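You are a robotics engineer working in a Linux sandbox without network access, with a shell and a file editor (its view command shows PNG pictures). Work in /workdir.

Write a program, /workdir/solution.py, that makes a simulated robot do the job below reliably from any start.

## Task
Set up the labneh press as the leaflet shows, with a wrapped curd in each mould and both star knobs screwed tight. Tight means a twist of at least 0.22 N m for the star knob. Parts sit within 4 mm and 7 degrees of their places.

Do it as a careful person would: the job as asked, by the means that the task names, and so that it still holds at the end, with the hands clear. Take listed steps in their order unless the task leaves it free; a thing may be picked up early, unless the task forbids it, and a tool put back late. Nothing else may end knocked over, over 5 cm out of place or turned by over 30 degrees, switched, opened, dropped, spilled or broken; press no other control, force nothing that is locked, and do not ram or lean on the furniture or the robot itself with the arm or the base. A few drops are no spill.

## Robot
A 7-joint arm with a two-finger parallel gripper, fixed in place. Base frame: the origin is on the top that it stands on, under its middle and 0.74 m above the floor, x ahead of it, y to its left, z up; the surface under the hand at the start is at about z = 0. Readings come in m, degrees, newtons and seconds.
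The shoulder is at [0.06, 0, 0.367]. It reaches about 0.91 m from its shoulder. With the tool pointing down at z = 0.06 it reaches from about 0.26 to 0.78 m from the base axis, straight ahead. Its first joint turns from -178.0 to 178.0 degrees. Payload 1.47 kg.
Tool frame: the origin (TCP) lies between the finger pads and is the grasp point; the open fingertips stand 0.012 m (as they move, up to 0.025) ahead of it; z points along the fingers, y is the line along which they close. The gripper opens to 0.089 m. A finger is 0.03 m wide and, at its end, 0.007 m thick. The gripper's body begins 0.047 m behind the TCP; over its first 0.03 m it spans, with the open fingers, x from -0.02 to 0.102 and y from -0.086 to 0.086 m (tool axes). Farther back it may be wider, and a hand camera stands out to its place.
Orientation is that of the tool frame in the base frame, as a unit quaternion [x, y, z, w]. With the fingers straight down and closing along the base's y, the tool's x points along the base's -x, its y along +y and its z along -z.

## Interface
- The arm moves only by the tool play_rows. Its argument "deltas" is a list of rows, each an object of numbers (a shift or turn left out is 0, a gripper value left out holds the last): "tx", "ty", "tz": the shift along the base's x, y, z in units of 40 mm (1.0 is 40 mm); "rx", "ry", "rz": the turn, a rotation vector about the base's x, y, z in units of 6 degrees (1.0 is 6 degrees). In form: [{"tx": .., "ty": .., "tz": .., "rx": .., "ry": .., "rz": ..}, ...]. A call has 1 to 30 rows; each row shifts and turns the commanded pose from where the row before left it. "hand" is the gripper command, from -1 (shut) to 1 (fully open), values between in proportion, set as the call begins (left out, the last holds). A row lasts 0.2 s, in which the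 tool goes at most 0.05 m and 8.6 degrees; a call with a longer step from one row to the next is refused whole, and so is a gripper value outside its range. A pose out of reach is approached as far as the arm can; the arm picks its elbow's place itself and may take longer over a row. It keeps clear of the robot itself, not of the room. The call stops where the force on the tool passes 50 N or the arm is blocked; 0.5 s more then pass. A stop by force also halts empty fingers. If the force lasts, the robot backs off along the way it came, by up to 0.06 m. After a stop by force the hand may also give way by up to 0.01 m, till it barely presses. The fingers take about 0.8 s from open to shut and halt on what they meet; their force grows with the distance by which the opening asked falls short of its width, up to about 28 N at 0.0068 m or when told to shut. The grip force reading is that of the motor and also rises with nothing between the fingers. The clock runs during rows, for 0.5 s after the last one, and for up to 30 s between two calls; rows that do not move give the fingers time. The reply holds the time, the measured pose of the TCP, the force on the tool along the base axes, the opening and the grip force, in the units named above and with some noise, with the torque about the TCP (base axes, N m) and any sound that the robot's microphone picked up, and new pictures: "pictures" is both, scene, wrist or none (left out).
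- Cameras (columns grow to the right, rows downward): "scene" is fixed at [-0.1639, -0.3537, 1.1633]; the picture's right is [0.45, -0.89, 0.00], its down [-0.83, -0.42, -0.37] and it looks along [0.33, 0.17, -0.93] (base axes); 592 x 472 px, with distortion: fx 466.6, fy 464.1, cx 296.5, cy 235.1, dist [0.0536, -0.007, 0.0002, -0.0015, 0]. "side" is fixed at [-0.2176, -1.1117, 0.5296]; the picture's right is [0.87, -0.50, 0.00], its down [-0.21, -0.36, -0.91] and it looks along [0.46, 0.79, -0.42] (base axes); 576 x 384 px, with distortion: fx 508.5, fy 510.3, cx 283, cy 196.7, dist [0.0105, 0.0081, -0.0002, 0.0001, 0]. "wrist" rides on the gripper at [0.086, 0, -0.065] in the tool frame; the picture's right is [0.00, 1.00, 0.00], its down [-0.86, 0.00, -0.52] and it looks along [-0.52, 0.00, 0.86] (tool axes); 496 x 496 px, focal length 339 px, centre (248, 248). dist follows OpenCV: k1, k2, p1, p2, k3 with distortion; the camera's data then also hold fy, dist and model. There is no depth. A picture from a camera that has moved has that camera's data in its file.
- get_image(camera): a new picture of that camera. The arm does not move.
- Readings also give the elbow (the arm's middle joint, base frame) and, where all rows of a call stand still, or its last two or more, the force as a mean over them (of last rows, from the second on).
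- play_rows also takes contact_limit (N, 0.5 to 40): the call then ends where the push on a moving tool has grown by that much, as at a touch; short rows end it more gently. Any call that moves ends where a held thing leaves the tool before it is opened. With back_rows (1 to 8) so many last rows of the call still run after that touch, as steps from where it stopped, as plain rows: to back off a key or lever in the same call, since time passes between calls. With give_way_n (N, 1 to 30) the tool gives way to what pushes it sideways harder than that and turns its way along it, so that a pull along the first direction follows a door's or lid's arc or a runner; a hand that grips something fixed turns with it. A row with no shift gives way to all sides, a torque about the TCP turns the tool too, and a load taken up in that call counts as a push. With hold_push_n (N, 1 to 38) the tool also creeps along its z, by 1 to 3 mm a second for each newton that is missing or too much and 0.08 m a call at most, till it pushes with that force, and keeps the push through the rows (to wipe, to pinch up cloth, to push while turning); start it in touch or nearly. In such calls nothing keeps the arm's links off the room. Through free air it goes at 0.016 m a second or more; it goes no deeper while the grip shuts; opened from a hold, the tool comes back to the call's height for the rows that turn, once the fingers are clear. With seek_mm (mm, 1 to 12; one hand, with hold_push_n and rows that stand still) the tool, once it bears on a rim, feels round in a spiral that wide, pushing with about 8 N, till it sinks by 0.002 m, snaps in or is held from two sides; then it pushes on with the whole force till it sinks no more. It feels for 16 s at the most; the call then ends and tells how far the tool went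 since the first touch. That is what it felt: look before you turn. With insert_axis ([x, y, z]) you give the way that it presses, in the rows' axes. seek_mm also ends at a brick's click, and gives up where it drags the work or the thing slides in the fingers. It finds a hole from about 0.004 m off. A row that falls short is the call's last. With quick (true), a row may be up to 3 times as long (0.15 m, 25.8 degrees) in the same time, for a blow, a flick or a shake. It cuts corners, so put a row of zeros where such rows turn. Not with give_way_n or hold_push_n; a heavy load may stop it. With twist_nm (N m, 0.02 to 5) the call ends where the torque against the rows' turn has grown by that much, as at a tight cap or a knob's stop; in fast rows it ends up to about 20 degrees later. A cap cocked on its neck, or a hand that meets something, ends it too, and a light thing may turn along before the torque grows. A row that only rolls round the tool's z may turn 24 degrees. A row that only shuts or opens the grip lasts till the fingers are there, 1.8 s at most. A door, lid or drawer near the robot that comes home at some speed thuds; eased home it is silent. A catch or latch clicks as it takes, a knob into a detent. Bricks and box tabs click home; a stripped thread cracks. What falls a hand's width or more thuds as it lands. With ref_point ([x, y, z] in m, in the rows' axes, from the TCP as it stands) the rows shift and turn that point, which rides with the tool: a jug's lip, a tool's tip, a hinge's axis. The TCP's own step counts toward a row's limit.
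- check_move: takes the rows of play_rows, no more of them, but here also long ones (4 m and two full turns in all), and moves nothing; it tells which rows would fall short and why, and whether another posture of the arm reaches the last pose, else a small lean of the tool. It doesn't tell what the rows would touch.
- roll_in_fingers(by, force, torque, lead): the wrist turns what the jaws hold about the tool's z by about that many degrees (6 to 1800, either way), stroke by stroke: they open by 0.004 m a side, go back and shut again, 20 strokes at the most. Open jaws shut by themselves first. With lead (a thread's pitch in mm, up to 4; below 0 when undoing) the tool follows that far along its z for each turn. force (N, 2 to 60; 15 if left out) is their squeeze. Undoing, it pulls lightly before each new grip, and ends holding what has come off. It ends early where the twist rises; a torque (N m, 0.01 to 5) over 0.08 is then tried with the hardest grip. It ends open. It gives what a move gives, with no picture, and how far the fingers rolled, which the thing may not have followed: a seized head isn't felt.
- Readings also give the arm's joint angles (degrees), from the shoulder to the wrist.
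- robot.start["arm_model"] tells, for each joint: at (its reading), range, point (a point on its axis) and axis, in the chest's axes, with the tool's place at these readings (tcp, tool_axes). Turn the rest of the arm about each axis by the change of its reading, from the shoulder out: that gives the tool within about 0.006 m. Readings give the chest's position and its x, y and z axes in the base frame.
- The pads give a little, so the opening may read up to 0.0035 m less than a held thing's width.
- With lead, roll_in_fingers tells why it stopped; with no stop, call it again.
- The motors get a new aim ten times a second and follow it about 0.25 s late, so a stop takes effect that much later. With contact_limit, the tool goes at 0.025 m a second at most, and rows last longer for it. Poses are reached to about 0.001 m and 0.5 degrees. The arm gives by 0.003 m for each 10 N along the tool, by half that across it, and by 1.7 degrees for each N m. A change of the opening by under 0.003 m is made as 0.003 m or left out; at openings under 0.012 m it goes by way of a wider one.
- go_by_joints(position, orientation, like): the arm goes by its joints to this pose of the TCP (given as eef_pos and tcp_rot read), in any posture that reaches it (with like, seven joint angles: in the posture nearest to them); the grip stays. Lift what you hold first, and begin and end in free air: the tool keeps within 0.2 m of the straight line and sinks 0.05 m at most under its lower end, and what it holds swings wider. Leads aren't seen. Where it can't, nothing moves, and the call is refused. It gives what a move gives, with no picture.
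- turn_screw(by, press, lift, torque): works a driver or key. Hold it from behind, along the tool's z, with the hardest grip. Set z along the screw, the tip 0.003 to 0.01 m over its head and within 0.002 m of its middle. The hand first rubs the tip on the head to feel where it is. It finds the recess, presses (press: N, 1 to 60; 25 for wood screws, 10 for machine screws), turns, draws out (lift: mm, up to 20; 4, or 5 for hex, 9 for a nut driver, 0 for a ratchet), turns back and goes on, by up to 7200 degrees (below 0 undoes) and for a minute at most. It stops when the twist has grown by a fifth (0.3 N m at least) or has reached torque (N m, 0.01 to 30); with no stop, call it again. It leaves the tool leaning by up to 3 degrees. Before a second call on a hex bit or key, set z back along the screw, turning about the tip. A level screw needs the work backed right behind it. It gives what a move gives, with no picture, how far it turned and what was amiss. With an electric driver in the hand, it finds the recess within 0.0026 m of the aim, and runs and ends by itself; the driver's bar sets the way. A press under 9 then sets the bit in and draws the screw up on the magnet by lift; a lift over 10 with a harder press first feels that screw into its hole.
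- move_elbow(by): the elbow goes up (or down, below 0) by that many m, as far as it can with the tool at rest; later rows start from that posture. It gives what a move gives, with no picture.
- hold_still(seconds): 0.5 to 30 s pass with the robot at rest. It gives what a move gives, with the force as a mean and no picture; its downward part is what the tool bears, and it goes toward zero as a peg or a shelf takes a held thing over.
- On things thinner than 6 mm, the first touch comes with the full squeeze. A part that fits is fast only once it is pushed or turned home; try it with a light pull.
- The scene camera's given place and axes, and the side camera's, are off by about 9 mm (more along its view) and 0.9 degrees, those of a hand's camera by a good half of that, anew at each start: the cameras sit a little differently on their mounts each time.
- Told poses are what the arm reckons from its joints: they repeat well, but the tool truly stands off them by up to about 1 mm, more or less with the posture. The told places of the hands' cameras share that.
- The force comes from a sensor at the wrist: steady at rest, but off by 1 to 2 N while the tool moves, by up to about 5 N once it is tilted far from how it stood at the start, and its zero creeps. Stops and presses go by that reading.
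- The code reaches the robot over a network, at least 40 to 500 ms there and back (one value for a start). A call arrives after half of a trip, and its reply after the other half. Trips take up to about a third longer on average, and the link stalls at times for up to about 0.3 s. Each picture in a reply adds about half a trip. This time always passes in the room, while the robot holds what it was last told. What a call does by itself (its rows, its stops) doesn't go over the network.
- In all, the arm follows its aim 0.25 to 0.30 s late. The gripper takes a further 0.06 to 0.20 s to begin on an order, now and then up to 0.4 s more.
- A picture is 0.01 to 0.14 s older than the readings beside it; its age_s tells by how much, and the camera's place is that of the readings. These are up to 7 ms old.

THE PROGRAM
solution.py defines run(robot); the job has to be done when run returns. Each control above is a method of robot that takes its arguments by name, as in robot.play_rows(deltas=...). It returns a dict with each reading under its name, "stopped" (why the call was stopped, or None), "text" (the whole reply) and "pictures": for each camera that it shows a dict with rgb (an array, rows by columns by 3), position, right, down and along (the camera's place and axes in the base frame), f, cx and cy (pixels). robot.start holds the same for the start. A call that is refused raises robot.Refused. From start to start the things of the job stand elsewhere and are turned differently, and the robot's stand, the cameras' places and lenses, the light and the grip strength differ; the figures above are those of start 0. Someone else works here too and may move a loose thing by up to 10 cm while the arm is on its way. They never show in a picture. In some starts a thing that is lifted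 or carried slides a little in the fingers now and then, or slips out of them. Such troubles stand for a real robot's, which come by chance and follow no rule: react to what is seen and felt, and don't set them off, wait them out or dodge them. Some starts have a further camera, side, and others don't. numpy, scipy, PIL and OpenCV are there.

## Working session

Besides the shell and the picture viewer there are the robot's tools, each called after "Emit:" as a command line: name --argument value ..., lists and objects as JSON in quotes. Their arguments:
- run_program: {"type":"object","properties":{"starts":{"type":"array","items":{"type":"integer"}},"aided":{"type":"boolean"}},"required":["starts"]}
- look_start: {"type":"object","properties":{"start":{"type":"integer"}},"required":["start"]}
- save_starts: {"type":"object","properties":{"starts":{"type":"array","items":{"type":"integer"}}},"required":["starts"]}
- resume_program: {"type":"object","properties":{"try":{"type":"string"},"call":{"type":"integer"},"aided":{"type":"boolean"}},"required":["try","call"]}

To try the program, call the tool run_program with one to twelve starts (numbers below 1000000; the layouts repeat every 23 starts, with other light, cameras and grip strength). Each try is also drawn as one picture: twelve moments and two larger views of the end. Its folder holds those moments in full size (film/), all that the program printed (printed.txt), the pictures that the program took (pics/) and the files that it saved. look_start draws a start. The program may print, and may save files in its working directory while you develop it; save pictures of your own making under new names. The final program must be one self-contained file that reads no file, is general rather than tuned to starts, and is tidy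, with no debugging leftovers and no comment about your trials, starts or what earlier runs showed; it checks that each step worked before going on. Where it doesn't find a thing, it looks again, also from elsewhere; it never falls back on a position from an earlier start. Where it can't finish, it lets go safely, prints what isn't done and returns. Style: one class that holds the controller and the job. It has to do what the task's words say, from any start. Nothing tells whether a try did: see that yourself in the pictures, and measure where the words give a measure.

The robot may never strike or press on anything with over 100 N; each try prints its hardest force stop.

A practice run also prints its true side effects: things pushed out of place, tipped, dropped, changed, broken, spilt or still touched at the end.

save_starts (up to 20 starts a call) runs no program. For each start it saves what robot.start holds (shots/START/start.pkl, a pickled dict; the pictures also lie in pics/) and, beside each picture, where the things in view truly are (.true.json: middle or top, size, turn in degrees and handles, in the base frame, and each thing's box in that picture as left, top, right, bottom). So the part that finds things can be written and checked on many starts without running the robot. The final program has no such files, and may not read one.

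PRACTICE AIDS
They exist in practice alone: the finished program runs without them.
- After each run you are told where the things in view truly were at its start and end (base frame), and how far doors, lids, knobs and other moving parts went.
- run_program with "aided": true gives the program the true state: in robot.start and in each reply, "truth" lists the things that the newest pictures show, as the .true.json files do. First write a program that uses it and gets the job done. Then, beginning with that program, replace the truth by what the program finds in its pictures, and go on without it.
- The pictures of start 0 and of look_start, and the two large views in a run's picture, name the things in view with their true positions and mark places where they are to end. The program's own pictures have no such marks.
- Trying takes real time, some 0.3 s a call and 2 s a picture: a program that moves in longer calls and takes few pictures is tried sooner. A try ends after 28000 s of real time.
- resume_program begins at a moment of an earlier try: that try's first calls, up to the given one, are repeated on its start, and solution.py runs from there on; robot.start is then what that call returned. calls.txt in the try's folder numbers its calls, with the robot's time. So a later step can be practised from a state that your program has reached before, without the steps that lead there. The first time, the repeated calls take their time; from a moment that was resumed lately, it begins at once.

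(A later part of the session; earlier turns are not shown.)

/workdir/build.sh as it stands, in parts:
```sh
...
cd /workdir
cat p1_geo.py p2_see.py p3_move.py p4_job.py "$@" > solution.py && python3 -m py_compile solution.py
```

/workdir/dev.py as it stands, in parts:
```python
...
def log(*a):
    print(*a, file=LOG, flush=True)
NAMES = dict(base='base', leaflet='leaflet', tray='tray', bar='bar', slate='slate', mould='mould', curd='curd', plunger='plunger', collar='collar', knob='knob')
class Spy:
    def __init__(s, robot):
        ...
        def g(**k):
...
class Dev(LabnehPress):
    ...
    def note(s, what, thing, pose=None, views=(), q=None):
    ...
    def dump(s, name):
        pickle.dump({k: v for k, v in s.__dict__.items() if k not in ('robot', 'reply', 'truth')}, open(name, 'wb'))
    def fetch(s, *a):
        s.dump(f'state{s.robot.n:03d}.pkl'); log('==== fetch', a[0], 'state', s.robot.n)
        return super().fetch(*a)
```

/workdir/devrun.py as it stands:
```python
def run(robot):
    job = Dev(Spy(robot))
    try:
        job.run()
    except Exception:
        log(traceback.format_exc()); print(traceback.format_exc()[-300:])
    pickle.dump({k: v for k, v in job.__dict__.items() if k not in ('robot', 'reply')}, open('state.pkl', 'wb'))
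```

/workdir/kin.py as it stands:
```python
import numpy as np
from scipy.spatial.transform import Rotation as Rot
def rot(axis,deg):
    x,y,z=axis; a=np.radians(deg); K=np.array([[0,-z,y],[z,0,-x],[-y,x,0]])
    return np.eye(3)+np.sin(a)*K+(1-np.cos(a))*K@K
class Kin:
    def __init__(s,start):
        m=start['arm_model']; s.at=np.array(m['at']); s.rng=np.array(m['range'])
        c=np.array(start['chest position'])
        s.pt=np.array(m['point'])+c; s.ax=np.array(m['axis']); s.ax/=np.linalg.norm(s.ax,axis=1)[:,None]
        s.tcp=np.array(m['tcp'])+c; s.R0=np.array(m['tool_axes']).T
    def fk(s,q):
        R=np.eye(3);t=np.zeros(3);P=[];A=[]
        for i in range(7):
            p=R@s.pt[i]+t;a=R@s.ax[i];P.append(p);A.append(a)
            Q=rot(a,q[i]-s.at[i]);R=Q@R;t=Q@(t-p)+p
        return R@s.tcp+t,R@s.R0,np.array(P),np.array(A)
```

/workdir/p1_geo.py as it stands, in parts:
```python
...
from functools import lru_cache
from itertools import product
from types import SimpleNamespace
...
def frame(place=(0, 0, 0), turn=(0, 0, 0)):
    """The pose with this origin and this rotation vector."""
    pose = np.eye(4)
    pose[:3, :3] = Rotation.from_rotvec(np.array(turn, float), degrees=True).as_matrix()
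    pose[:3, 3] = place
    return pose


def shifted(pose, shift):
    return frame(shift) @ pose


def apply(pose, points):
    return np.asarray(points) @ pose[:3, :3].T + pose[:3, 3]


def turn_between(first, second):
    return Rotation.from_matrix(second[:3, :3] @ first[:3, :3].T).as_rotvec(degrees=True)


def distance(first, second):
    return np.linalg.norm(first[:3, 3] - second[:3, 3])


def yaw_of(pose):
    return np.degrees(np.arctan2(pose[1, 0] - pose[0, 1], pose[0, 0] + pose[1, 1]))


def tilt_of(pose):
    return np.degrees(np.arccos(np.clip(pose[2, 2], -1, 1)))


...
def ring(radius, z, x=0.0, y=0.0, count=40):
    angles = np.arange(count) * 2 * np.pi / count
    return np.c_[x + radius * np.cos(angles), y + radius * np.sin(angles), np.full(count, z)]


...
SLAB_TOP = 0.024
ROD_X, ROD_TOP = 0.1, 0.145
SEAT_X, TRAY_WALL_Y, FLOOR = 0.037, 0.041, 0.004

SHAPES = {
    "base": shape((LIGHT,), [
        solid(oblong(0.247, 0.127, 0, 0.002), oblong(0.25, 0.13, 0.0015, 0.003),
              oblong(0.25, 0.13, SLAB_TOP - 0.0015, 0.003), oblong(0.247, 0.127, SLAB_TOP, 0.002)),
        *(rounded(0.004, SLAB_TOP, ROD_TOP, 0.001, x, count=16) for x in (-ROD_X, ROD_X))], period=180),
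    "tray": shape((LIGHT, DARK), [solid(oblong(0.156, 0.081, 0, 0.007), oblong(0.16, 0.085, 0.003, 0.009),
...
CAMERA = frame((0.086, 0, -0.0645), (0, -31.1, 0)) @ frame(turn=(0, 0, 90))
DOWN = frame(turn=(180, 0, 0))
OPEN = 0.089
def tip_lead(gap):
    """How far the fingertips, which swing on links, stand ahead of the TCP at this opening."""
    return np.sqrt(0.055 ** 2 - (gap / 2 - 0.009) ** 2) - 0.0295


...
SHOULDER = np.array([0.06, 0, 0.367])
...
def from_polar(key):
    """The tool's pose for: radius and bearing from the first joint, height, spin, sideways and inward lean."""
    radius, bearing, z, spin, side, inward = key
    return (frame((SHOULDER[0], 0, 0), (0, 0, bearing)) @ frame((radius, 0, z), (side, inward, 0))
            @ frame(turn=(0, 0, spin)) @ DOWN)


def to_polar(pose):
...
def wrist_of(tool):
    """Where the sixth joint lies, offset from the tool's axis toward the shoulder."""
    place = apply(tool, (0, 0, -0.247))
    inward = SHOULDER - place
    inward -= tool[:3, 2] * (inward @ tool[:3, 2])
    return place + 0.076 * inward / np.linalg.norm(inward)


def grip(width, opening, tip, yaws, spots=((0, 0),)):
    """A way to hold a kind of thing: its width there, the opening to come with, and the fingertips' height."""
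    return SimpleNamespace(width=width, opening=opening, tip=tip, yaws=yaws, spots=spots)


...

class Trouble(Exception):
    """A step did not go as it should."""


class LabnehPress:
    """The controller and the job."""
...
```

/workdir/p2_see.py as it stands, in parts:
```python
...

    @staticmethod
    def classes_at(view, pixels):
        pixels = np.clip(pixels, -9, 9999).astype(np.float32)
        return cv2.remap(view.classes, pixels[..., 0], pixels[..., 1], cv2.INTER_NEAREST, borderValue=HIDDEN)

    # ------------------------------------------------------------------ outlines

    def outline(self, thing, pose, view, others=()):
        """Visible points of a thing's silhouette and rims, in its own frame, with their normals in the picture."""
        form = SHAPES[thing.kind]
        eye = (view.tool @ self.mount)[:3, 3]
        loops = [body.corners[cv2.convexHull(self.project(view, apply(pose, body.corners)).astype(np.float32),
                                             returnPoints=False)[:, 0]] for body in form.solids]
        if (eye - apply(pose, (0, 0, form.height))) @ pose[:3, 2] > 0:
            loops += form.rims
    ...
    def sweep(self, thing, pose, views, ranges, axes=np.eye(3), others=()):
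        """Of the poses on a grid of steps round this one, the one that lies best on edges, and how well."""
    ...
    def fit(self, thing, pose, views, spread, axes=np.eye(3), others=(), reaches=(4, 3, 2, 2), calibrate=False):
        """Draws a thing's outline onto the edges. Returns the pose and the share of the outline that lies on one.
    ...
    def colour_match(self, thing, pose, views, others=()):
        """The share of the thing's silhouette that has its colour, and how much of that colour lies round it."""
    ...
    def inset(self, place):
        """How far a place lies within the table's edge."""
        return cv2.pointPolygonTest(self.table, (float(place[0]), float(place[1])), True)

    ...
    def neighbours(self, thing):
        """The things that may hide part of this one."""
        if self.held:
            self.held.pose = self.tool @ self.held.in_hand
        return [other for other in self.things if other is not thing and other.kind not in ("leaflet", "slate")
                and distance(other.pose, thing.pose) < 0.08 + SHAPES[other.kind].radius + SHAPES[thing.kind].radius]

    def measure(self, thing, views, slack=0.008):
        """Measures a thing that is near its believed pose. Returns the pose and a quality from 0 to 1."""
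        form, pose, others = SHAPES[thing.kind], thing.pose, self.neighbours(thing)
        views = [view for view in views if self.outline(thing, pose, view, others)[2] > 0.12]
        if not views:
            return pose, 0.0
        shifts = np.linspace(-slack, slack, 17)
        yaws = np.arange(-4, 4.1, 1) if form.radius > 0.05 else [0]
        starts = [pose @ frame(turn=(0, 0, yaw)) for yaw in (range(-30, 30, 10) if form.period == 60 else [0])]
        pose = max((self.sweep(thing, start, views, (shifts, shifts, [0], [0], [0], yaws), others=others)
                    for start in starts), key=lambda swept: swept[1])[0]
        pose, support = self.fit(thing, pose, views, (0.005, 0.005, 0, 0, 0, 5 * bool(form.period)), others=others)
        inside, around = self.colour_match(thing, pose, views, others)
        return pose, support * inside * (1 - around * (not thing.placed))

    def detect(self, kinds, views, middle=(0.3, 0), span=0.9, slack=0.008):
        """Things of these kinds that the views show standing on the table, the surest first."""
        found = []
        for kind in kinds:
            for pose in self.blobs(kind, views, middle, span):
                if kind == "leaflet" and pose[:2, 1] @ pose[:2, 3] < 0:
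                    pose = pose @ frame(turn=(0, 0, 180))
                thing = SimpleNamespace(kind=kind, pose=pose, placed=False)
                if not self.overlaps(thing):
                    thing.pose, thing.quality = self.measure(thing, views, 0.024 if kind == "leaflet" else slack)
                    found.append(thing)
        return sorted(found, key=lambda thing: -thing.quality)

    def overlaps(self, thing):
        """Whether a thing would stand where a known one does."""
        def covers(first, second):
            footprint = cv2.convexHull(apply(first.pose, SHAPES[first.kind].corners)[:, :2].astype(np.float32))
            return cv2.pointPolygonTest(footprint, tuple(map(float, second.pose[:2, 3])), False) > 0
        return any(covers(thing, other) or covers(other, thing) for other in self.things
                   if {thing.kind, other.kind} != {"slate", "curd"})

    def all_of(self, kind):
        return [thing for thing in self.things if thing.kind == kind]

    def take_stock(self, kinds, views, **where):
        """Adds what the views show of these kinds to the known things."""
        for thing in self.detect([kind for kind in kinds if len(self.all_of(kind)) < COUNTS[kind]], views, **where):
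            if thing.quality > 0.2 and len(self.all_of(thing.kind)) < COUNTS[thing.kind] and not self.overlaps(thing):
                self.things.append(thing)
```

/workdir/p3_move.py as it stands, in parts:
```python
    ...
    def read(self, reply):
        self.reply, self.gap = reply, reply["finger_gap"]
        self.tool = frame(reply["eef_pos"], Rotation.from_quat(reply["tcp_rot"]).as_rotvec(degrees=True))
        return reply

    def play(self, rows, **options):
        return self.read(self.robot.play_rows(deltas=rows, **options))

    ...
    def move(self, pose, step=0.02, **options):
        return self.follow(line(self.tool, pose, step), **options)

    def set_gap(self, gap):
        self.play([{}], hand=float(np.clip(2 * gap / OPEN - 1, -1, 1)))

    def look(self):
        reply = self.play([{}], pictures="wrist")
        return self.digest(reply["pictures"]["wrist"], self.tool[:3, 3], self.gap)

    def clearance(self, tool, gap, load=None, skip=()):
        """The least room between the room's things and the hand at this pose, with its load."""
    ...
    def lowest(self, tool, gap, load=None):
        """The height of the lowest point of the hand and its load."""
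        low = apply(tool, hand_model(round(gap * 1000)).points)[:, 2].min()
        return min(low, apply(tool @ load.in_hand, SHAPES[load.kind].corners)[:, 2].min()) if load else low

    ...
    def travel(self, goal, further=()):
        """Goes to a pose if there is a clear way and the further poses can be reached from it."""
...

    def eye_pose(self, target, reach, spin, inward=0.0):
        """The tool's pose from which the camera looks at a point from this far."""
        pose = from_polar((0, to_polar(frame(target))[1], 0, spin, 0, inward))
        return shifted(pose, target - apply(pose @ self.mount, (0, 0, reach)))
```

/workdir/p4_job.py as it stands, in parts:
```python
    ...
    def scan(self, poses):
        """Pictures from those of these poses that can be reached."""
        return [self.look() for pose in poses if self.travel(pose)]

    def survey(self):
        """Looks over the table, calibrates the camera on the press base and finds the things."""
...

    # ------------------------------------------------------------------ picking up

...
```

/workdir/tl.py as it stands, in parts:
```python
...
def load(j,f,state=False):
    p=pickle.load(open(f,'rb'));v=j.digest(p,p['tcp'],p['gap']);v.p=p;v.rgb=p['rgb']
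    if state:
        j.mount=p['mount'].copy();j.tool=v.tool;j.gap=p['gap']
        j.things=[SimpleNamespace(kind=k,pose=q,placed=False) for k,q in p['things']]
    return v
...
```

```bash
cd /workdir && for s in 2; do grep -v "check" runs/014_start$s/log.txt | cut -c1-400 | sed 's/F \[[^]]*\] g [0-9.]* [0-9.]*//; s/.position.*orientation[^]]*\]//' | head -42; done
```

```text
  #2 t5 play21  [0.2571, -0.3253, 0.3605]  q [-47, -19, -10, 130, -3, 68, 3] {'joints allow': [180.0, -230.0]}
  #3 t6 play1 {'hand': -0.1910112359550562} [0.2571, -0.3253, 0.3603]  q [-47, -19, -10, 130, -3, 68, 3] {'joints allow': [180.0, -230.0]}
  #5 t9 play11  [0.0489, -0.2991, 0.2497]  q [-70, -30, -22, 157, -14, 53, 12] {'joints allow': [230.0, -230.0]}
  #6 t11 go_b0 {, 'like': [-37.2, -49, -57, 160, -46, 61, 36]} [0.0486, -0.2999, 0.2502]  q [-36, -46, -54, 154, -40, 64, 33] 
[-0.1189, 0.0788, 0.592] [(-90, 13, 'row 14, 15 (ro'), (0, 4, "row 5, 6 (row 5: the arm would meet the robot's body; short by 0.028 m and 0.0 degrees; another posture of the arm reaches the last pose)"), (90, 13, 'row 14, 15 (ro')]
  #7 t12 go_b0 {, 'like': [-21.200000000000003, -74, -67, 157, -63, 84, 50]} [0.0483, -0.3001, 0.25]  q [-19, -69, -63, 151, -57, 83, 47] 
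[-0.205, 0.0441, 0.4958] [(-90, 13, 'row 14, 15 (ro'), (0, 4, "row 5, 6 (row 5: the arm would meet the robot's body; short by 0.03 m and 0.0 degrees; another posture of the arm reaches the last pose)"), (90, 13, 'row 14, 15 (ro')]
  #8 t17 go_b0 {, 'like': [-147.2, -49, 57, 160, 46, 61, -36]} [0.0484, -0.2994, 0.2499]  q [-146, -44, 52, 154, 38, 63, -31] 
[0.2331, 0.068, 0.599] [(-90, 13, 'row 14, 15 (ro'), (0, 4, "row 5, 6 (row 5: the arm would meet the robot's body; short by 0.029 m and 0.0 degrees; another posture of the arm reaches the last pose)"), (90, 13, 'row 14, 15 (ro')]
  #9 t19 play7  [0.0531, -0.1844, 0.2299]  q [-127, -73, 38, 175, 38, 78, -31] {'joints allow': [10.0, -170.0]}
  #10 t22 play15  [0.0529, -0.184, 0.1913]  q [-108, -60, 24, 181, 24, 58, -16] {'out of reach': "row 9 (row 9: the arm would meet the robot's body; short by 0.004 m an", 'joints allow': [0.0, -160.0]}
[0.15, 0.2101, 0.557] [(-90, 13, 'row 14, 15 (ro'), (0, 1, "row 2, 3 (row 2: the arm would meet the robot's body; short by 0.021 m and 0.0 degrees; another posture of the arm reaches the last pose)"), (90, 13, 'row 14, 15 (ro')]
  #11 t24 play5  [0.0524, -0.1838, 0.2298]  q [-110, -65, 20, 176, 20, 68, -16] {'joints allow': [90.0, -100.0]}
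  #12 t28 go_b0 {} [0.053, -0.1838, 0.1724]  q [6, -64, -71, 166, 114, -69, -96] 
[-0.19, -0.075, 0.5089] [(-90, 13, 'ok'), (0, 1, 'ok'), (90, 13, 'ok')]
```

View /workdir/runs/014_start2/film.png

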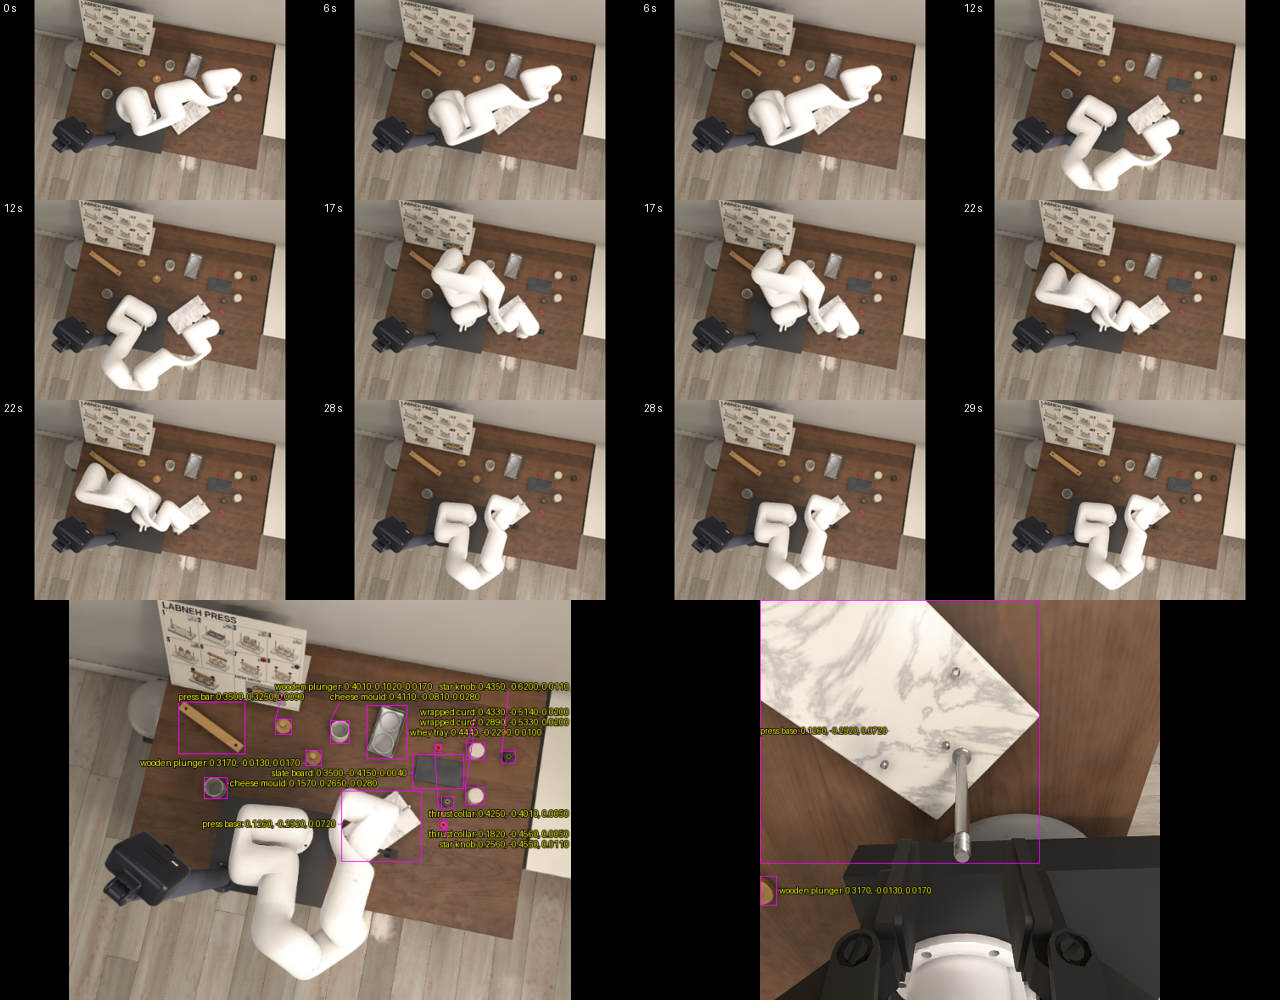

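```bash
cd /workdir
python3 - <<'EOF'
from tl import *
from kin import Kin
from scipy.optimize import least_squares
K=Kin(pickle.load(open('shots/0/start.pkl','rb')))
def ik(P,q0,fix):
    def f(q):
        p,R,_,_=K.fk(q);return np.r_[(p-P[:3,3])*1000,Rotation.from_matrix(R@P[:3,:3].T).as_rotvec(degrees=True)*5,q[fix]-q0[fix]]
    r=least_squares(f,q0);return r.x,r.cost
for key in ((.3,0,.34,0,0,0),(.28,0,.3,0,0,0),(.184,0,.17,0,0,0)):
  G=from_polar(key);n,_=ik(G,np.array([0,-30,0,145,0,65,0.]),4);print(key,n.round())
  for q5 in (114,130,145,160):
    q,c=ik(G,np.array([70,-50,-60,140,q5,-70,-120.]),4)
    path=np.array([K.fk(n+(q-n)*t)[0] for t in np.linspace(0,1,21)])
    print('  ',q.round(),round(c,2),'elbow',K.fk(q)[2][3].round(2),'max r',np.hypot(path[:,0]-.06,path[:,1]).max().round(2),'dev',np.linalg.norm(path-path[0],axis=1).max().round(2),'z',path[:,2].min().round(2))
EOF
```

```text
(0.3, 0, 0.34, 0, 0, 0) [  0. -35.   0. 146.  -0.  69.   0.]
   [ 140. -104.  -44.  133.  114. -133.  -83.] 0.01 elbow [ 0.31 -0.16  0.33] max r 0.42 dev 0.45 z 0.34
   [ 109.  -58.  -64.  126.  130.  -89. -118.] 0.0 elbow [ 0.18 -0.21  0.54] max r 0.49 dev 0.35 z 0.34
   [  98.  -36.  -70.  122.  145.  -75. -137.] 0.0 elbow [ 0.13 -0.15  0.61] max r 0.52 dev 0.31 z 0.34
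   [  86.  -20.  -71.  120.  160.  -68. -156.] 0.0 elbow [ 0.1  -0.09  0.65] max r 0.53 dev 0.29 z 0.34
(0.28, 0, 0.3, 0, 0, 0) [  0. -38.   0. 154.   0.  63.   0.]
   [ 125.  -96.  -55.  140.  114. -117.  -91.] 0.0 elbow [ 0.27 -0.22  0.37] max r 0.43 dev 0.41 z 0.3
   [ 104.  -56.  -66.  134.  130.  -81. -117.] 0.0 elbow [ 0.16 -0.21  0.55] max r 0.48 dev 0.32 z 0.3
   [  93.  -35.  -69.  131.  145.  -68. -137.] 0.0 elbow [ 0.12 -0.15  0.62] max r 0.5 dev 0.29 z 0.3
   [  80.  -19.  -67.  129.  160.  -61. -155.] 0.0 elbow [ 0.09 -0.08  0.65] max r 0.5 dev 0.27 z 0.3
(0.184, 0, 0.17, 0, 0, 0) [  0. -52.   0. 184.  -0.  48.   0.]
   [ 98. -63. -72. 166. 114. -68. -96.] 0.0 elbow [ 0.15 -0.24  0.51] max r 0.37 dev 0.26 z 0.17
   [  88.  -38.  -67.  162.  130.  -48. -115.] 0.0 elbow [ 0.1  -0.17  0.61] max r 0.36 dev 0.22 z 0.17
   [  77.  -24.  -61.  159.  145.  -39. -134.] 0.0 elbow [ 0.08 -0.1   0.64] max r 0.35 dev 0.19 z 0.17
   [  59.  -14.  -50.  157.  160.  -34. -153.] 0.0 elbow [ 0.07 -0.06  0.66] max r 0.35 dev 0.18 z 0.17
```

```bash
cd /workdir && python3 - <<'EOF'
s=open('p1_geo.py').read()
a=s.index('def grip(width');b=s.index('class Trouble')
s=s[:a]+'''def handling(width, opening, tip, yaws, rise, play, spot=(0, 0), drop=0.0):
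    """How a kind of part is handled.

    It is taken where it is width wide, by fingers that come with this opening, at one of these yaws,
    with their tips this high on it and at this spot from its middle. It clears its seat when it is
    rise above it, counts as seated within play of it, and is let go drop above it.
    """
    return SimpleNamespace(width=width, opening=opening, tip=tip, yaws=yaws, rise=rise, play=play, spot=spot, drop=drop)


ALL_ROUND = range(0, 360, 15)
PARTS = {
    "tray": handling(0.003, 0.016, 0.007, (0, 180), 0.012, 0.0025, spot=(0, TRAY_WALL_Y)),
    "mould": handling(0.058, 0.078, 0.03, ALL_ROUND, 0.018, 0.0015),
    "curd": handling(0.0485, 0.068, 0.024, ALL_ROUND, 0.052, 0.004, drop=0.03),
    "plunger": handling(0.02, 0.044, 0.016, ALL_ROUND, 0.012, 0.004),
    "bar": handling(0.03, 0.05, 0.003, (0, 180), ROD_TOP - BAR_Z, 0.004, spot=(0.02, 0)),
    "collar": handling(0.022, 0.04, 0.002, ALL_ROUND, ROD_TOP - COLLAR_Z, 0.003),
    "knob": handling(0.0355, 0.056, 0.006, range(0, 360, 60), ROD_TOP - KNOB_ON_Z, 0.0015),
}
CURD_SQUEEZE = 0.008
PITCH = 0.00125
TWIST = 0.34

SURVEY = ([(0.485, bearing, 0.4, 0, 0, -36) for bearing in (80, 35, -10, -55, -100)]
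          + [(0.33, bearing, 0.33, 0, 0, -10) for bearing in (-90, -35, 10, 60)])
ELBOW_UP = (0, -38, 0, 158, 0, 60, 0)
WRIST_OVER = ((95, -45, -68, 145, 135, -65, -125), (-95, -45, 68, 145, -135, -65, 125))


'''+s[b:]
s=s.replace("SEAT_X, TRAY_WALL_Y, FLOOR = 0.037, 0.041, 0.004","SEAT_X, TRAY_WALL_Y, FLOOR = 0.037, 0.041, 0.004\nBAR_Z, COLLAR_Z, KNOB_Z, KNOB_ON_Z = 0.106, 0.124, 0.134, 0.142")
open('p1_geo.py','w').write(s)

s=open('p2_see.py').read()
s=s.replace('''        pose, support = self.fit(thing, pose, views, (0.005, 0.005, 0, 0, 0, 5 * bool(form.period)), others=others)
        inside, around = self.colour_match(thing, pose, views, others)
        return pose, support * inside * (1 - around * (not thing.placed))
''','''        return self.rate(thing, pose, views, (0.005, 0.005, 0, 0, 0, 5 * bool(form.period)), others)

    def rate(self, thing, pose, views, spread, others):
        """The fitted pose, and a quality from how its outline and colour agree with the views."""
        pose, support = self.fit(thing, pose, views, spread, others=others)
        inside, around = self.colour_match(thing, pose, views, others)
        return pose, support * inside * (1 - around * (pose[2, 3] < 0.015))

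    def measure_askew(self, thing, views, tilts):
        """Measures a thing that may lie higher or lower than believed, at any of these tilts."""
        form, others = SHAPES[thing.kind], self.neighbours(thing)
        middle, steps = frame((0, 0, form.height / 2)), np.linspace(-0.012, 0.012, 9)
        level = frame((thing.pose @ middle)[:3, 3], (0, 0, yaw_of(thing.pose)))
        turns = [turn for tilt in tilts for turn in ring(tilt, 0, count=1 + int(14 * np.sin(np.radians(tilt)) ** 0.5))]
        swept = sorted((self.sweep(thing, level @ frame(turn=turn) @ np.linalg.inv(middle), views,
                                   (steps, steps, steps, [0], [0], [0]), others=others) for turn in turns),
                       key=lambda result: -result[1])
        spread = (0.004, 0.004, 0.004, 10, 10, 10 * bool(form.period))
        pose, quality = max((self.rate(thing, self.fit(thing, pose, views, spread, pose[:3, :3], others, (6, 5, 4))[0],
                                       views, spread, others) for pose, _ in swept[:4]), key=lambda result: result[1])
        if tilt_of(pose) < 3.5:
            pose = frame(pose[:3, 3], (0, 0, yaw_of(pose)))
        return shifted(pose, (0, 0, -min(0.0, apply(pose, form.corners)[:, 2].min()))), quality
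''')
open('p2_see.py','w').write(s)

s=open('p3_move.py').read()
s=s.replace('''    def eye_pose(''','''    def take_posture(self, joints, bearing):
        """Changes the arm's posture, high over the table at this bearing."""
        gate = from_polar((0.27, bearing, 0.27, 0, 0, 0))
        if not self.travel(gate):
            return False
        try:
            self.read(self.robot.go_by_joints(position=gate[:3, 3].tolist(), like=[bearing + joints[0], *joints[1:]],
                                              orientation=Rotation.from_matrix(gate[:3, :3]).as_quat().tolist()))
        except self.robot.Refused:
            return False
        self.play([{}] * 2)
        return True

    def travel_to_one(self, options, what):
        """Goes to the first option that can be reached, in another posture if need be.

        An option begins with a pose and the poses that have to be reachable from there.
        """
        if options:
            radius, bearing = to_polar(options[0][0])[:2]
            wrist_over = abs(self.reply["joint angles"][4]) > 90
            for posture in (None, ELBOW_UP, *WRIST_OVER)[wrist_over and radius > 0.26:4 if radius < 0.3 else 2]:
                if posture is None or self.take_posture(posture, bearing):
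                    for option in options:
                        if self.travel(*option[:2]):
                            return option
        raise Trouble(f"{what} is out of reach")

    def eye_pose(''').replace("[wrist_over and radius > 0.26:4","[int(wrist_over and radius > 0.26):4")
open('p3_move.py','w').write(s)

s=open('p4_job.py').read()
a=s.index('    # ------------------------------------------------------------------ picking up')
s=s[:a]+'''    def look_round(self, point, reach):
        """Up to three pictures of a point from different sides."""
        stands = ((0, -30), (-70, 0), (70, 0), (0, 10), (-50, -30), (50, -30), (-40, 20), (40, 20), (0, -50))
        poses = (self.eye_pose(point, reach, spin, inward) for spin, inward in stands)
        return list(islice((self.look() for pose in poses if self.travel(pose)), 3))

    def study(self, thing):
        """Measures a thing that may lean on another."""
        views = self.look_round(apply(thing.pose, (0, 0, SHAPES[thing.kind].height / 2)), 0.26)
        pose, quality = self.measure_askew(thing, views, (0, 14, 28))
        self.note("study", thing, pose, views, quality)
        if quality > 0.3:
            thing.pose = pose

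    def search(self, kind, place=None):
        """Looks for a missing thing, first round a place and then over the whole table."""
        count = len(self.all_of(kind))
        self.set_gap(OPEN)
        if place is not None:
            self.take_stock([kind], self.look_round(place * [1, 1, 0], 0.36), middle=place, span=0.25)
        for turn in (0, 20, -20):
            if len(self.all_of(kind)) > count:
                return
            self.take_stock([kind], self.scan(from_polar(np.add(key, (0, turn, 0, 0, 0, 0))) for key in SURVEY))
        if len(self.all_of(kind)) == count:
            raise Trouble(f"a {kind} is not to be seen")

    # ------------------------------------------------------------------ picking up

    @staticmethod
    def strain(tool):
        """How awkward a pose is for the arm."""
        key = to_polar(tool)
        if np.linalg.norm(wrist_of(tool) - SHOULDER) > 0.645 or abs(key[3]) > 160:
            return np.inf
        return abs(key[3]) / 90 + np.hypot(*key[4:]) / 10

    @staticmethod
    def grasps(kind, lean):
        """The tool's poses that hold a part, in the part's frame, leaning about the line of closing."""
        part = PARTS[kind]
        heel = 0.011 * np.clip(lean / 24, -1, 1)
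        tip = part.tip + (0.015 - abs(heel)) * np.sin(np.radians(abs(lean)))
        return [frame(turn=(0, 0, yaw)) @ frame((part.spot[0], y, tip)) @ DOWN @ frame(turn=(0, lean, 0))
                @ frame((heel, 0, -tip_lead(part.width)))
                for yaw, y in product(part.yaws, {part.spot[1], -part.spot[1]})]

    def approach(self, thing):
        """Brings the open hand over a part. Returns the grasp and its lean."""
        part, back, options = PARTS[thing.kind], frame((0, 0, -0.06)), []
        for lean in (0, 12, -12, 24, -24, 36, -36):
            ranked = []
            for grasp in self.grasps(thing.kind, lean):
                tool = thing.pose @ grasp
                if self.strain(tool) < np.inf and self.lowest(tool, part.width) > 0.001:
                    room = min(self.clearance(pose, part.opening, skip=[thing]) for pose in (tool, tool @ back))
                    if room > 0.002:
                        ranked.append((self.strain(tool) - 100 * min(room, 0.02), tool @ back, [tool], grasp, lean))
            options += [option[1:] for option in sorted(ranked, key=lambda option: option[0])[:4]]
        return self.travel_to_one(options, f"the {thing.kind}")[2:]

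    def pick(self, thing):
        """Takes a part and lifts it. Returns whether it is held straight."""
        part = PARTS[thing.kind]
        self.set_gap(part.opening)
        if any(self.overlaps(thing, slate, 0.01) for slate in self.all_of("slate")):
            self.study(thing)
        for _ in range(4):
            grasp, lean = self.approach(thing)
            before, view = thing.pose, self.look()
            thing.pose, quality = self.measure(thing, [view], 0.012)
            self.note("hover", thing, views=[view], q=quality)
            if quality < 0.3:
                raise Trouble(f"the {thing.kind} is not where it was")
            if distance(before, thing.pose) < 0.008 and np.linalg.norm(turn_between(before, thing.pose)) < 12:
                break
        tool = thing.pose @ grasp
        self.move(tool @ frame((0, 0, -0.01 - SHAPES[thing.kind].height + part.tip)))
        if self.move(tool, 0.005, contact_limit=6):
            raise Trouble(f"the fingers met something at the {thing.kind}")
        thing.in_hand = np.linalg.inv(self.tool) @ thing.pose
        thing.in_hand[1, 3] = np.linalg.inv(grasp)[1, 3]
        self.set_gap(part.width - CURD_SQUEEZE if thing.kind == "curd" else 0)
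        self.held = thing
        view = self.look()
        seen, support = self.see_held(view, thing.in_hand)
        self.note("held", thing, view.tool @ seen, [view], support)
        log("   bias", ((seen - thing.in_hand)[:3, 3] * 1000).round(2), turn_between(thing.in_hand, seen).round(2))
        if not self.gripping() or support < 0.3:
            self.held = None
            raise Trouble(f"the {thing.kind} is not in the fingers")
        thing.seems = np.linalg.inv(thing.in_hand) @ seen
        stopped = self.move(tool @ frame((0, 0, -0.05)), 0.012)
        if stopped:
            raise Trouble(f"lifting the {thing.kind}: {stopped}")
        return lean == 0 and tilt_of(thing.pose) < 4

    def gripping(self):
        """Whether the fingers' opening and force fit the held part."""
        if self.held.kind == "curd":
            return self.reply["grip_force"] > 0.7
        return -0.0025 < self.gap - PARTS[self.held.kind].width < 0.005

    def see_held(self, view, in_hand):
        """Where the held part shows in the tool frame, if it is near this pose, and how clearly."""
        thing, axes = self.held, view.tool[:3, :3]
        pose, support = self.fit(thing, view.tool @ in_hand, [view], (0.003, 0, 0.003, 0, 4, 0), axes)
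        return np.linalg.inv(view.tool) @ pose, support

    def check_hold(self, view):
        """Follows a slide of the held part in the fingers. Returns whether it was a large one."""
        thing, steps = self.held, np.linspace(-0.012, 0.012, 25)
        before = thing.in_hand @ thing.seems
        seen, support = self.see_held(view, before)
        swept = self.sweep(thing, view.tool @ before, [view], (steps, [0], steps, [0], np.arange(-15, 16, 3), [0]),
                           view.tool[:3, :3])[0]
        other, other_support = self.see_held(view, np.linalg.inv(view.tool) @ swept)
        if other_support > support + 0.05:
            seen, support = self.see_held(view, other)
        self.note("held", thing, view.tool @ seen @ np.linalg.inv(thing.seems), [view], support)
        log("   slide", ((seen - before)[:3, 3] * 1000).round(2), turn_between(before, seen).round(2))
        if not self.gripping() or support < 0.3:
            raise Trouble(f"the {thing.kind} has shifted or slipped from the fingers")
        shift, turn = distance(before, seen), np.linalg.norm(turn_between(before, seen))
        if shift > 0.0008 or turn > 1.5:
            thing.in_hand = seen @ np.linalg.inv(thing.seems)
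        return shift > 0.003 or turn > 3

    # ------------------------------------------------------------------ putting down

    def carry(self, goals, rise, load=None):
        """Brings the held part over one of these poses and returns that pose."""
        thing, ranked = self.held, []
        wide = max(self.gap, PARTS[thing.kind].width) + 0.012
        for goal in goals:
            tool = goal @ np.linalg.inv(thing.in_hand)
            if self.strain(tool) < np.inf and self.lowest(tool, self.gap) > 0.0005:
                room = min(self.clearance(shifted(tool, (0, 0, z)), gap, load)
                           for z in (0, rise) for gap in (self.gap, wide))
                deeper = shifted(tool, (0, 0, -0.025 if thing.kind == "knob" and not load else -0.008))
                if room > 0:
                    ranked.append((self.strain(tool) - 100 * min(room, 0.03),
                                   shifted(tool, (0, 0, rise + 0.02)), [deeper], goal))
        options = [option[1:] for option in sorted(ranked, key=lambda option: option[0])[:8]]
        return self.travel_to_one(options, f"the place for the {thing.kind}")[2]

    def lower(self, tool, part):
        """Lowers the held part till it touches. Returns how far the tool is still above this pose."""
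        end = shifted(tool, (0, 0, 0 if part.drop else -0.008))
        for _ in range(4):
            before = self.tool
            stopped = self.move(end, 0.003, contact_limit=5)
            left = self.tool[2, 3] - tool[2, 3]
            log("   contact", bool(stopped), ((self.tool - tool)[:3, 3] * 1000).round(2))
            if not self.gripping():
                raise Trouble(f"the {self.held.kind} has slipped from the fingers")
            if not stopped or left < part.play or distance(before, self.tool) < 0.001:
                break
        return left

    def release(self, rise):
        """Lets go and draws the hand up."""
        thing = self.held
        self.set_gap(max(self.gap, PARTS[thing.kind].width) + 0.012)
        self.held = None
        self.move(shifted(self.tool, (0, 0, rise + 0.03)))
        return thing

    def set_down(self):
        """Stands the held part on a free piece of the table."""
        thing = self.held
        radius = SHAPES[thing.kind].radius
        taken = np.concatenate([apply(other.pose, SHAPES[other.kind].skin) for other in self.things if other is not thing])

        def merit(spot):
            free = min(np.hypot(*(taken[:, :2] - spot[:2, 3]).T).min(), self.inset(spot[:2, 3]))
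            return min(free - radius, 0.06) - 0.04 * distance(spot, self.tool)

        spots = [frame(from_polar((r, bearing, 0, 0, 0, 0))[:3, 3])
                 for r in np.arange(0.3, 0.61, 0.05) for bearing in range(-100, 81, 6)]
        goal = self.carry([spot @ frame(turn=(0, 0, yaw)) for spot in sorted(spots, key=merit)[-4:]
                           for yaw in ALL_ROUND], 0.01, thing)
        self.check_hold(self.look())
        tool = goal @ np.linalg.inv(thing.in_hand)
        self.move(shifted(tool, (0, 0, 0.012)))
        self.move(shifted(tool, (0, 0, -0.01)), 0.003, contact_limit=4)
        thing.pose = goal
        self.release(0.01)

    def seat(self, host, place):
        """Puts the held part at this place on its host, and checks that it sits there."""
        thing = self.held
        part, period = PARTS[thing.kind], SHAPES[thing.kind].period
        for _ in range(4):
            goals = [host.pose @ frame(place, (0, 0, yaw)) @ frame((0, 0, part.drop))
                     for yaw in ((0, 180) if period == 180 else ALL_ROUND)]
            on_host = np.linalg.inv(host.pose) @ self.carry(goals, part.rise - part.drop)
            view = self.look()
            if self.check_hold(view):
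                continue
            self.check_host(host, view)
            tool = host.pose @ on_host @ np.linalg.inv(thing.in_hand)
            self.aim(shifted(tool, (0, 0, part.rise - part.drop + 0.004)))
            left = self.lower(tool, part)
            if left > part.play:
                self.play([{}] * 3, hold_push_n=6, seek_mm=4, insert_axis=[0, 0, -1])
                left = self.tool[2, 3] - tool[2, 3]
                log("   seek", ((self.tool - tool)[:3, 3] * 1000).round(2))
            if left < part.play:
                break
            self.move(shifted(self.tool, (0, 0, part.rise - part.drop + 0.02 - left)), 0.006)
        else:
            raise Trouble(f"the {thing.kind} does not go into its place")
        goal = thing.pose = host.pose @ on_host @ frame((0, 0, -part.drop))
        self.release(part.rise - part.drop)
        view = self.look()
        thing.pose, quality = self.measure(thing, [view], 0.004)
        self.note("placed", thing, views=[view], q=quality)
        log("   placed change", ((thing.pose - goal)[:3, 3] * 1000).round(2))
        if quality < 0.2 or distance(thing.pose, goal) > 0.0035:
            raise Trouble(f"the {thing.kind} does not sit in its place")
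        thing.placed = True

    def check_host(self, host, view):
        """Measures the thing that the held part is to go on, from the posture that will put it there."""
        spread = (0.0008, 0.0008, 0.0005, 0, 0, 0.3 * bool(SHAPES[host.kind].period))
        pose, support = self.fit(host, host.pose, [view], spread, others=self.neighbours(host))
        self.note("host", host, pose, [view], support)
        log("   host change", ((pose - host.pose)[:3, 3] * 1000).round(2))
        if support > 0.4:
            host.pose = pose

    def aim(self, pose):
        """Goes to a pose more exactly than one move does."""
        for _ in range(3):
            self.move(pose)
            log("   aim error", ((self.tool - pose)[:3, 3] * 1000).round(2))
            if np.hypot(*(self.tool - pose)[:2, 3]) < 0.0004:
                break

    # ------------------------------------------------------------------ the job

    def install(self, kind, host, place):
        """Fetches a part of this kind and seats it on its host, trying anew where that goes wrong."""
        for attempt in range(8):
            if all(thing.placed for thing in self.all_of(kind)):
                self.search(kind)
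            loose = sorted((thing for thing in self.all_of(kind) if not thing.placed), key=lambda thing: thing.troubles)
            thing = loose[0]
            try:
                if not self.pick(thing):
                    self.set_down()
                    self.pick(thing)
                self.seat(host, place)
                return thing
            except Trouble as trouble:
                log("TROUBLE", trouble)
                self.recover(thing)
        raise Trouble(f"the {kind} could not be put in its place")

    def recover(self, thing):
        """Sets a part down if it is still held, and else finds it again."""
        thing.troubles += 1
        if self.held:
            self.play([{}] * 4)
            if self.gripping():
                self.set_down()
                return
            thing.pose, self.held = self.tool @ thing.in_hand, None
        self.set_gap(PARTS[thing.kind].opening)
        self.move(self.tool @ frame((0, 0, -0.04)))
        self.things = [other for other in self.things if other is not thing]
        self.search(thing.kind, thing.pose[:3, 3])

    def measure_knob(self, knob):
        """Measures where a knob is on its rod, and above all how high."""
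        view, axis = self.look(), knob.pose[:2, 3]
        heights = np.arange(-0.006, 0.0061, 0.0005)
        pose = self.sweep(knob, knob.pose, [view], ([0], [0], heights, [0], [0], [0]))[0]
        knob.pose = pose
        knob.pose = self.measure(knob, [view], 0.001)[0]
        knob.pose, support = self.fit(knob, knob.pose, [view], (0.0005, 0.0005, 0.002, 0, 0, 3))
        self.note("knob", knob, views=[view], q=support)
        if support < 0.3:
            raise Trouble("a knob is not on its rod")

    def turn_knob(self, knob, degrees):
        """Screws a knob down by up to this much. Returns how far it turned and whether it came tight."""
        part = PARTS["knob"]
        self.set_gap(part.opening)
        if np.hypot(*(self.tool - knob.pose)[:2, 3]) > 0.005:
            tools = sorted((knob.pose @ grasp for grasp in self.grasps("knob", 0)), key=self.strain)
            self.travel_to_one([(shifted(tool, (0, 0, 0.03)), [shifted(tool, (0, 0, -0.015))]) for tool in tools[:3]], "a knob")
            self.measure_knob(knob)
        tool = shifted(self.tool, apply(knob.pose, (0, 0, part.tip + tip_lead(part.width))) - self.tool[:3, 3])
        self.aim(frame(tool[:3, 3], (0, 0, yaw_of(tool @ DOWN))) @ DOWN)
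        reply = self.read(self.robot.roll_in_fingers(by=float(degrees), force=25, torque=TWIST, lead=PITCH * 1000))
        turned = reply.get("fingers rolled", 0)
        knob.pose = shifted(knob.pose, (0, 0, -PITCH * turned / 360))
        self.measure_knob(knob)
        return turned, "twist" in (reply["stopped"] or "")

    def run_down(self, knob):
        """Screws a knob down till it is just on its collar."""
        for _ in range(8):
            left = knob.pose[2, 3] - self.base.pose[2, 3] - KNOB_Z
            if left < 0.0008 or self.turn_knob(knob, min(1080, (left - 0.0003) / PITCH * 360))[1]:
                return
        raise Trouble("a knob does not go down its rod")

    def tighten(self, knobs):
        """Turns the knobs by turns till each in a row is tight at once."""
        firm = 0
        for knob in islice(cycle(knobs), 16):
            turned, tight = self.turn_knob(knob, 360)
            firm = (firm + 1 if turned < 45 else 1) * tight
            if firm == 2:
                return
        raise Trouble("the knobs do not come tight")

    def assemble(self):
        self.survey()
        log("mount", (np.linalg.inv(CAMERA) @ self.mount)[:3, 3] * 1000, turn_between(CAMERA, self.mount))
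        for thing in self.things:
            self.note("found", thing, q=thing.quality)
        tray = self.install("tray", self.base, (0, 0, SLAB_TOP))
        moulds = [self.install("mould", tray, (x, 0, FLOOR)) for x in (-SEAT_X, SEAT_X)]
        for mould in moulds:
            self.install("curd", mould, (0, 0, FLOOR))
        for mould in moulds:
            self.install("plunger", mould, (0, 0, FLOOR + SHAPES["curd"].height))
        self.install("bar", self.base, (0, 0, BAR_Z))
        for x in (-ROD_X, ROD_X):
            self.install("collar", self.base, (x, 0, COLLAR_Z))
        knobs = []
        for x in (-ROD_X, ROD_X):
            knobs.append(self.install("knob", self.base, (x, 0, KNOB_ON_Z)))
            self.run_down(knobs[-1])
        self.tighten(knobs[::-1])

    def run(self):
        self.assemble()
        self.move(shifted(self.tool, (0, 0, 0.08)))


def run(robot):
    LabnehPress(robot).run()
'''
open('p4_job.py','w').write(s)

s=open('p1_geo.py').read().replace("from itertools import product","from itertools import cycle, islice, product");open('p1_geo.py','w').write(s)
s=open('p2_see.py').read()
s=s.replace("SimpleNamespace(kind=kind, pose=pose, placed=False)","SimpleNamespace(kind=kind, pose=pose, placed=False, troubles=0)")
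a=s.index('    def overlaps');b=s.index('    def all_of')
s=s[:a]+'''    @staticmethod
    def overlaps(first, second, margin=0.0):
        """Whether either thing's middle lies over the other, or with a margin, whether they come that near."""
        def depth(over, under):
            footprint = cv2.convexHull(apply(under.pose, SHAPES[under.kind].corners)[:, :2].astype(np.float32))
            inside = cv2.pointPolygonTest(footprint, tuple(map(float, over.pose[:2, 3])), True)
            return inside + (margin and margin + min(SHAPES[over.kind].radius, 0.03))
        return max(depth(first, second), depth(second, first)) > 0

    def taken(self, thing):
        """Whether a thing would stand where a known one does."""
        return any(self.overlaps(thing, other) for other in self.things if {thing.kind, other.kind} != {"slate", "curd"})

'''+s[b:]
s=s.replace("not self.overlaps(thing):","not self.taken(thing):")
open('p2_see.py','w').write(s)

s=open('dev.py').read()
a=s.index('    def fetch(')
s=s[:a]+'''    def install(s, *a):
        s.dump(f'state{s.robot.n:03d}.pkl'); log('==== install', a[0], 'state', s.robot.n)
        return super().install(*a)
    def recover(s, thing):
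        s.dump(f'state{s.robot.n:03d}_rec.pkl')
        r = s.robot.r.get_image(camera='scene'); s.robot.n += 1; cv2.imwrite(f'rec{s.robot.n:03d}.jpg', r['pictures']['scene']['rgb'][..., ::-1])
        T = r.get('truth') or []; T = T['things'] if isinstance(T, dict) else T
        log('   truth', [(o['centre'], o['tilt']) for o in T if thing.kind in o['name']], 'tool', s.tool[:3, 3])
        return super().recover(thing)
    if QUICK:
        def run_down(s, knob): s.turn_knob(knob, 200)
        def tighten(s, knobs): pass
'''
s=s.replace("NAMES = dict(base='base', leaflet='leaflet', tray='tray', bar='bar', slate='slate', mould='mould', curd='curd', plunger='plunger', collar='collar', knob='knob')\n","")
open('dev.py','w').write(s)
open('quick.py','w').write('\nQUICK = True\n');open('full.py','w').write('\nQUICK = False\n')
EOF
./build.sh quick.py dev.py devrun.py
```

```text
(no output)
```

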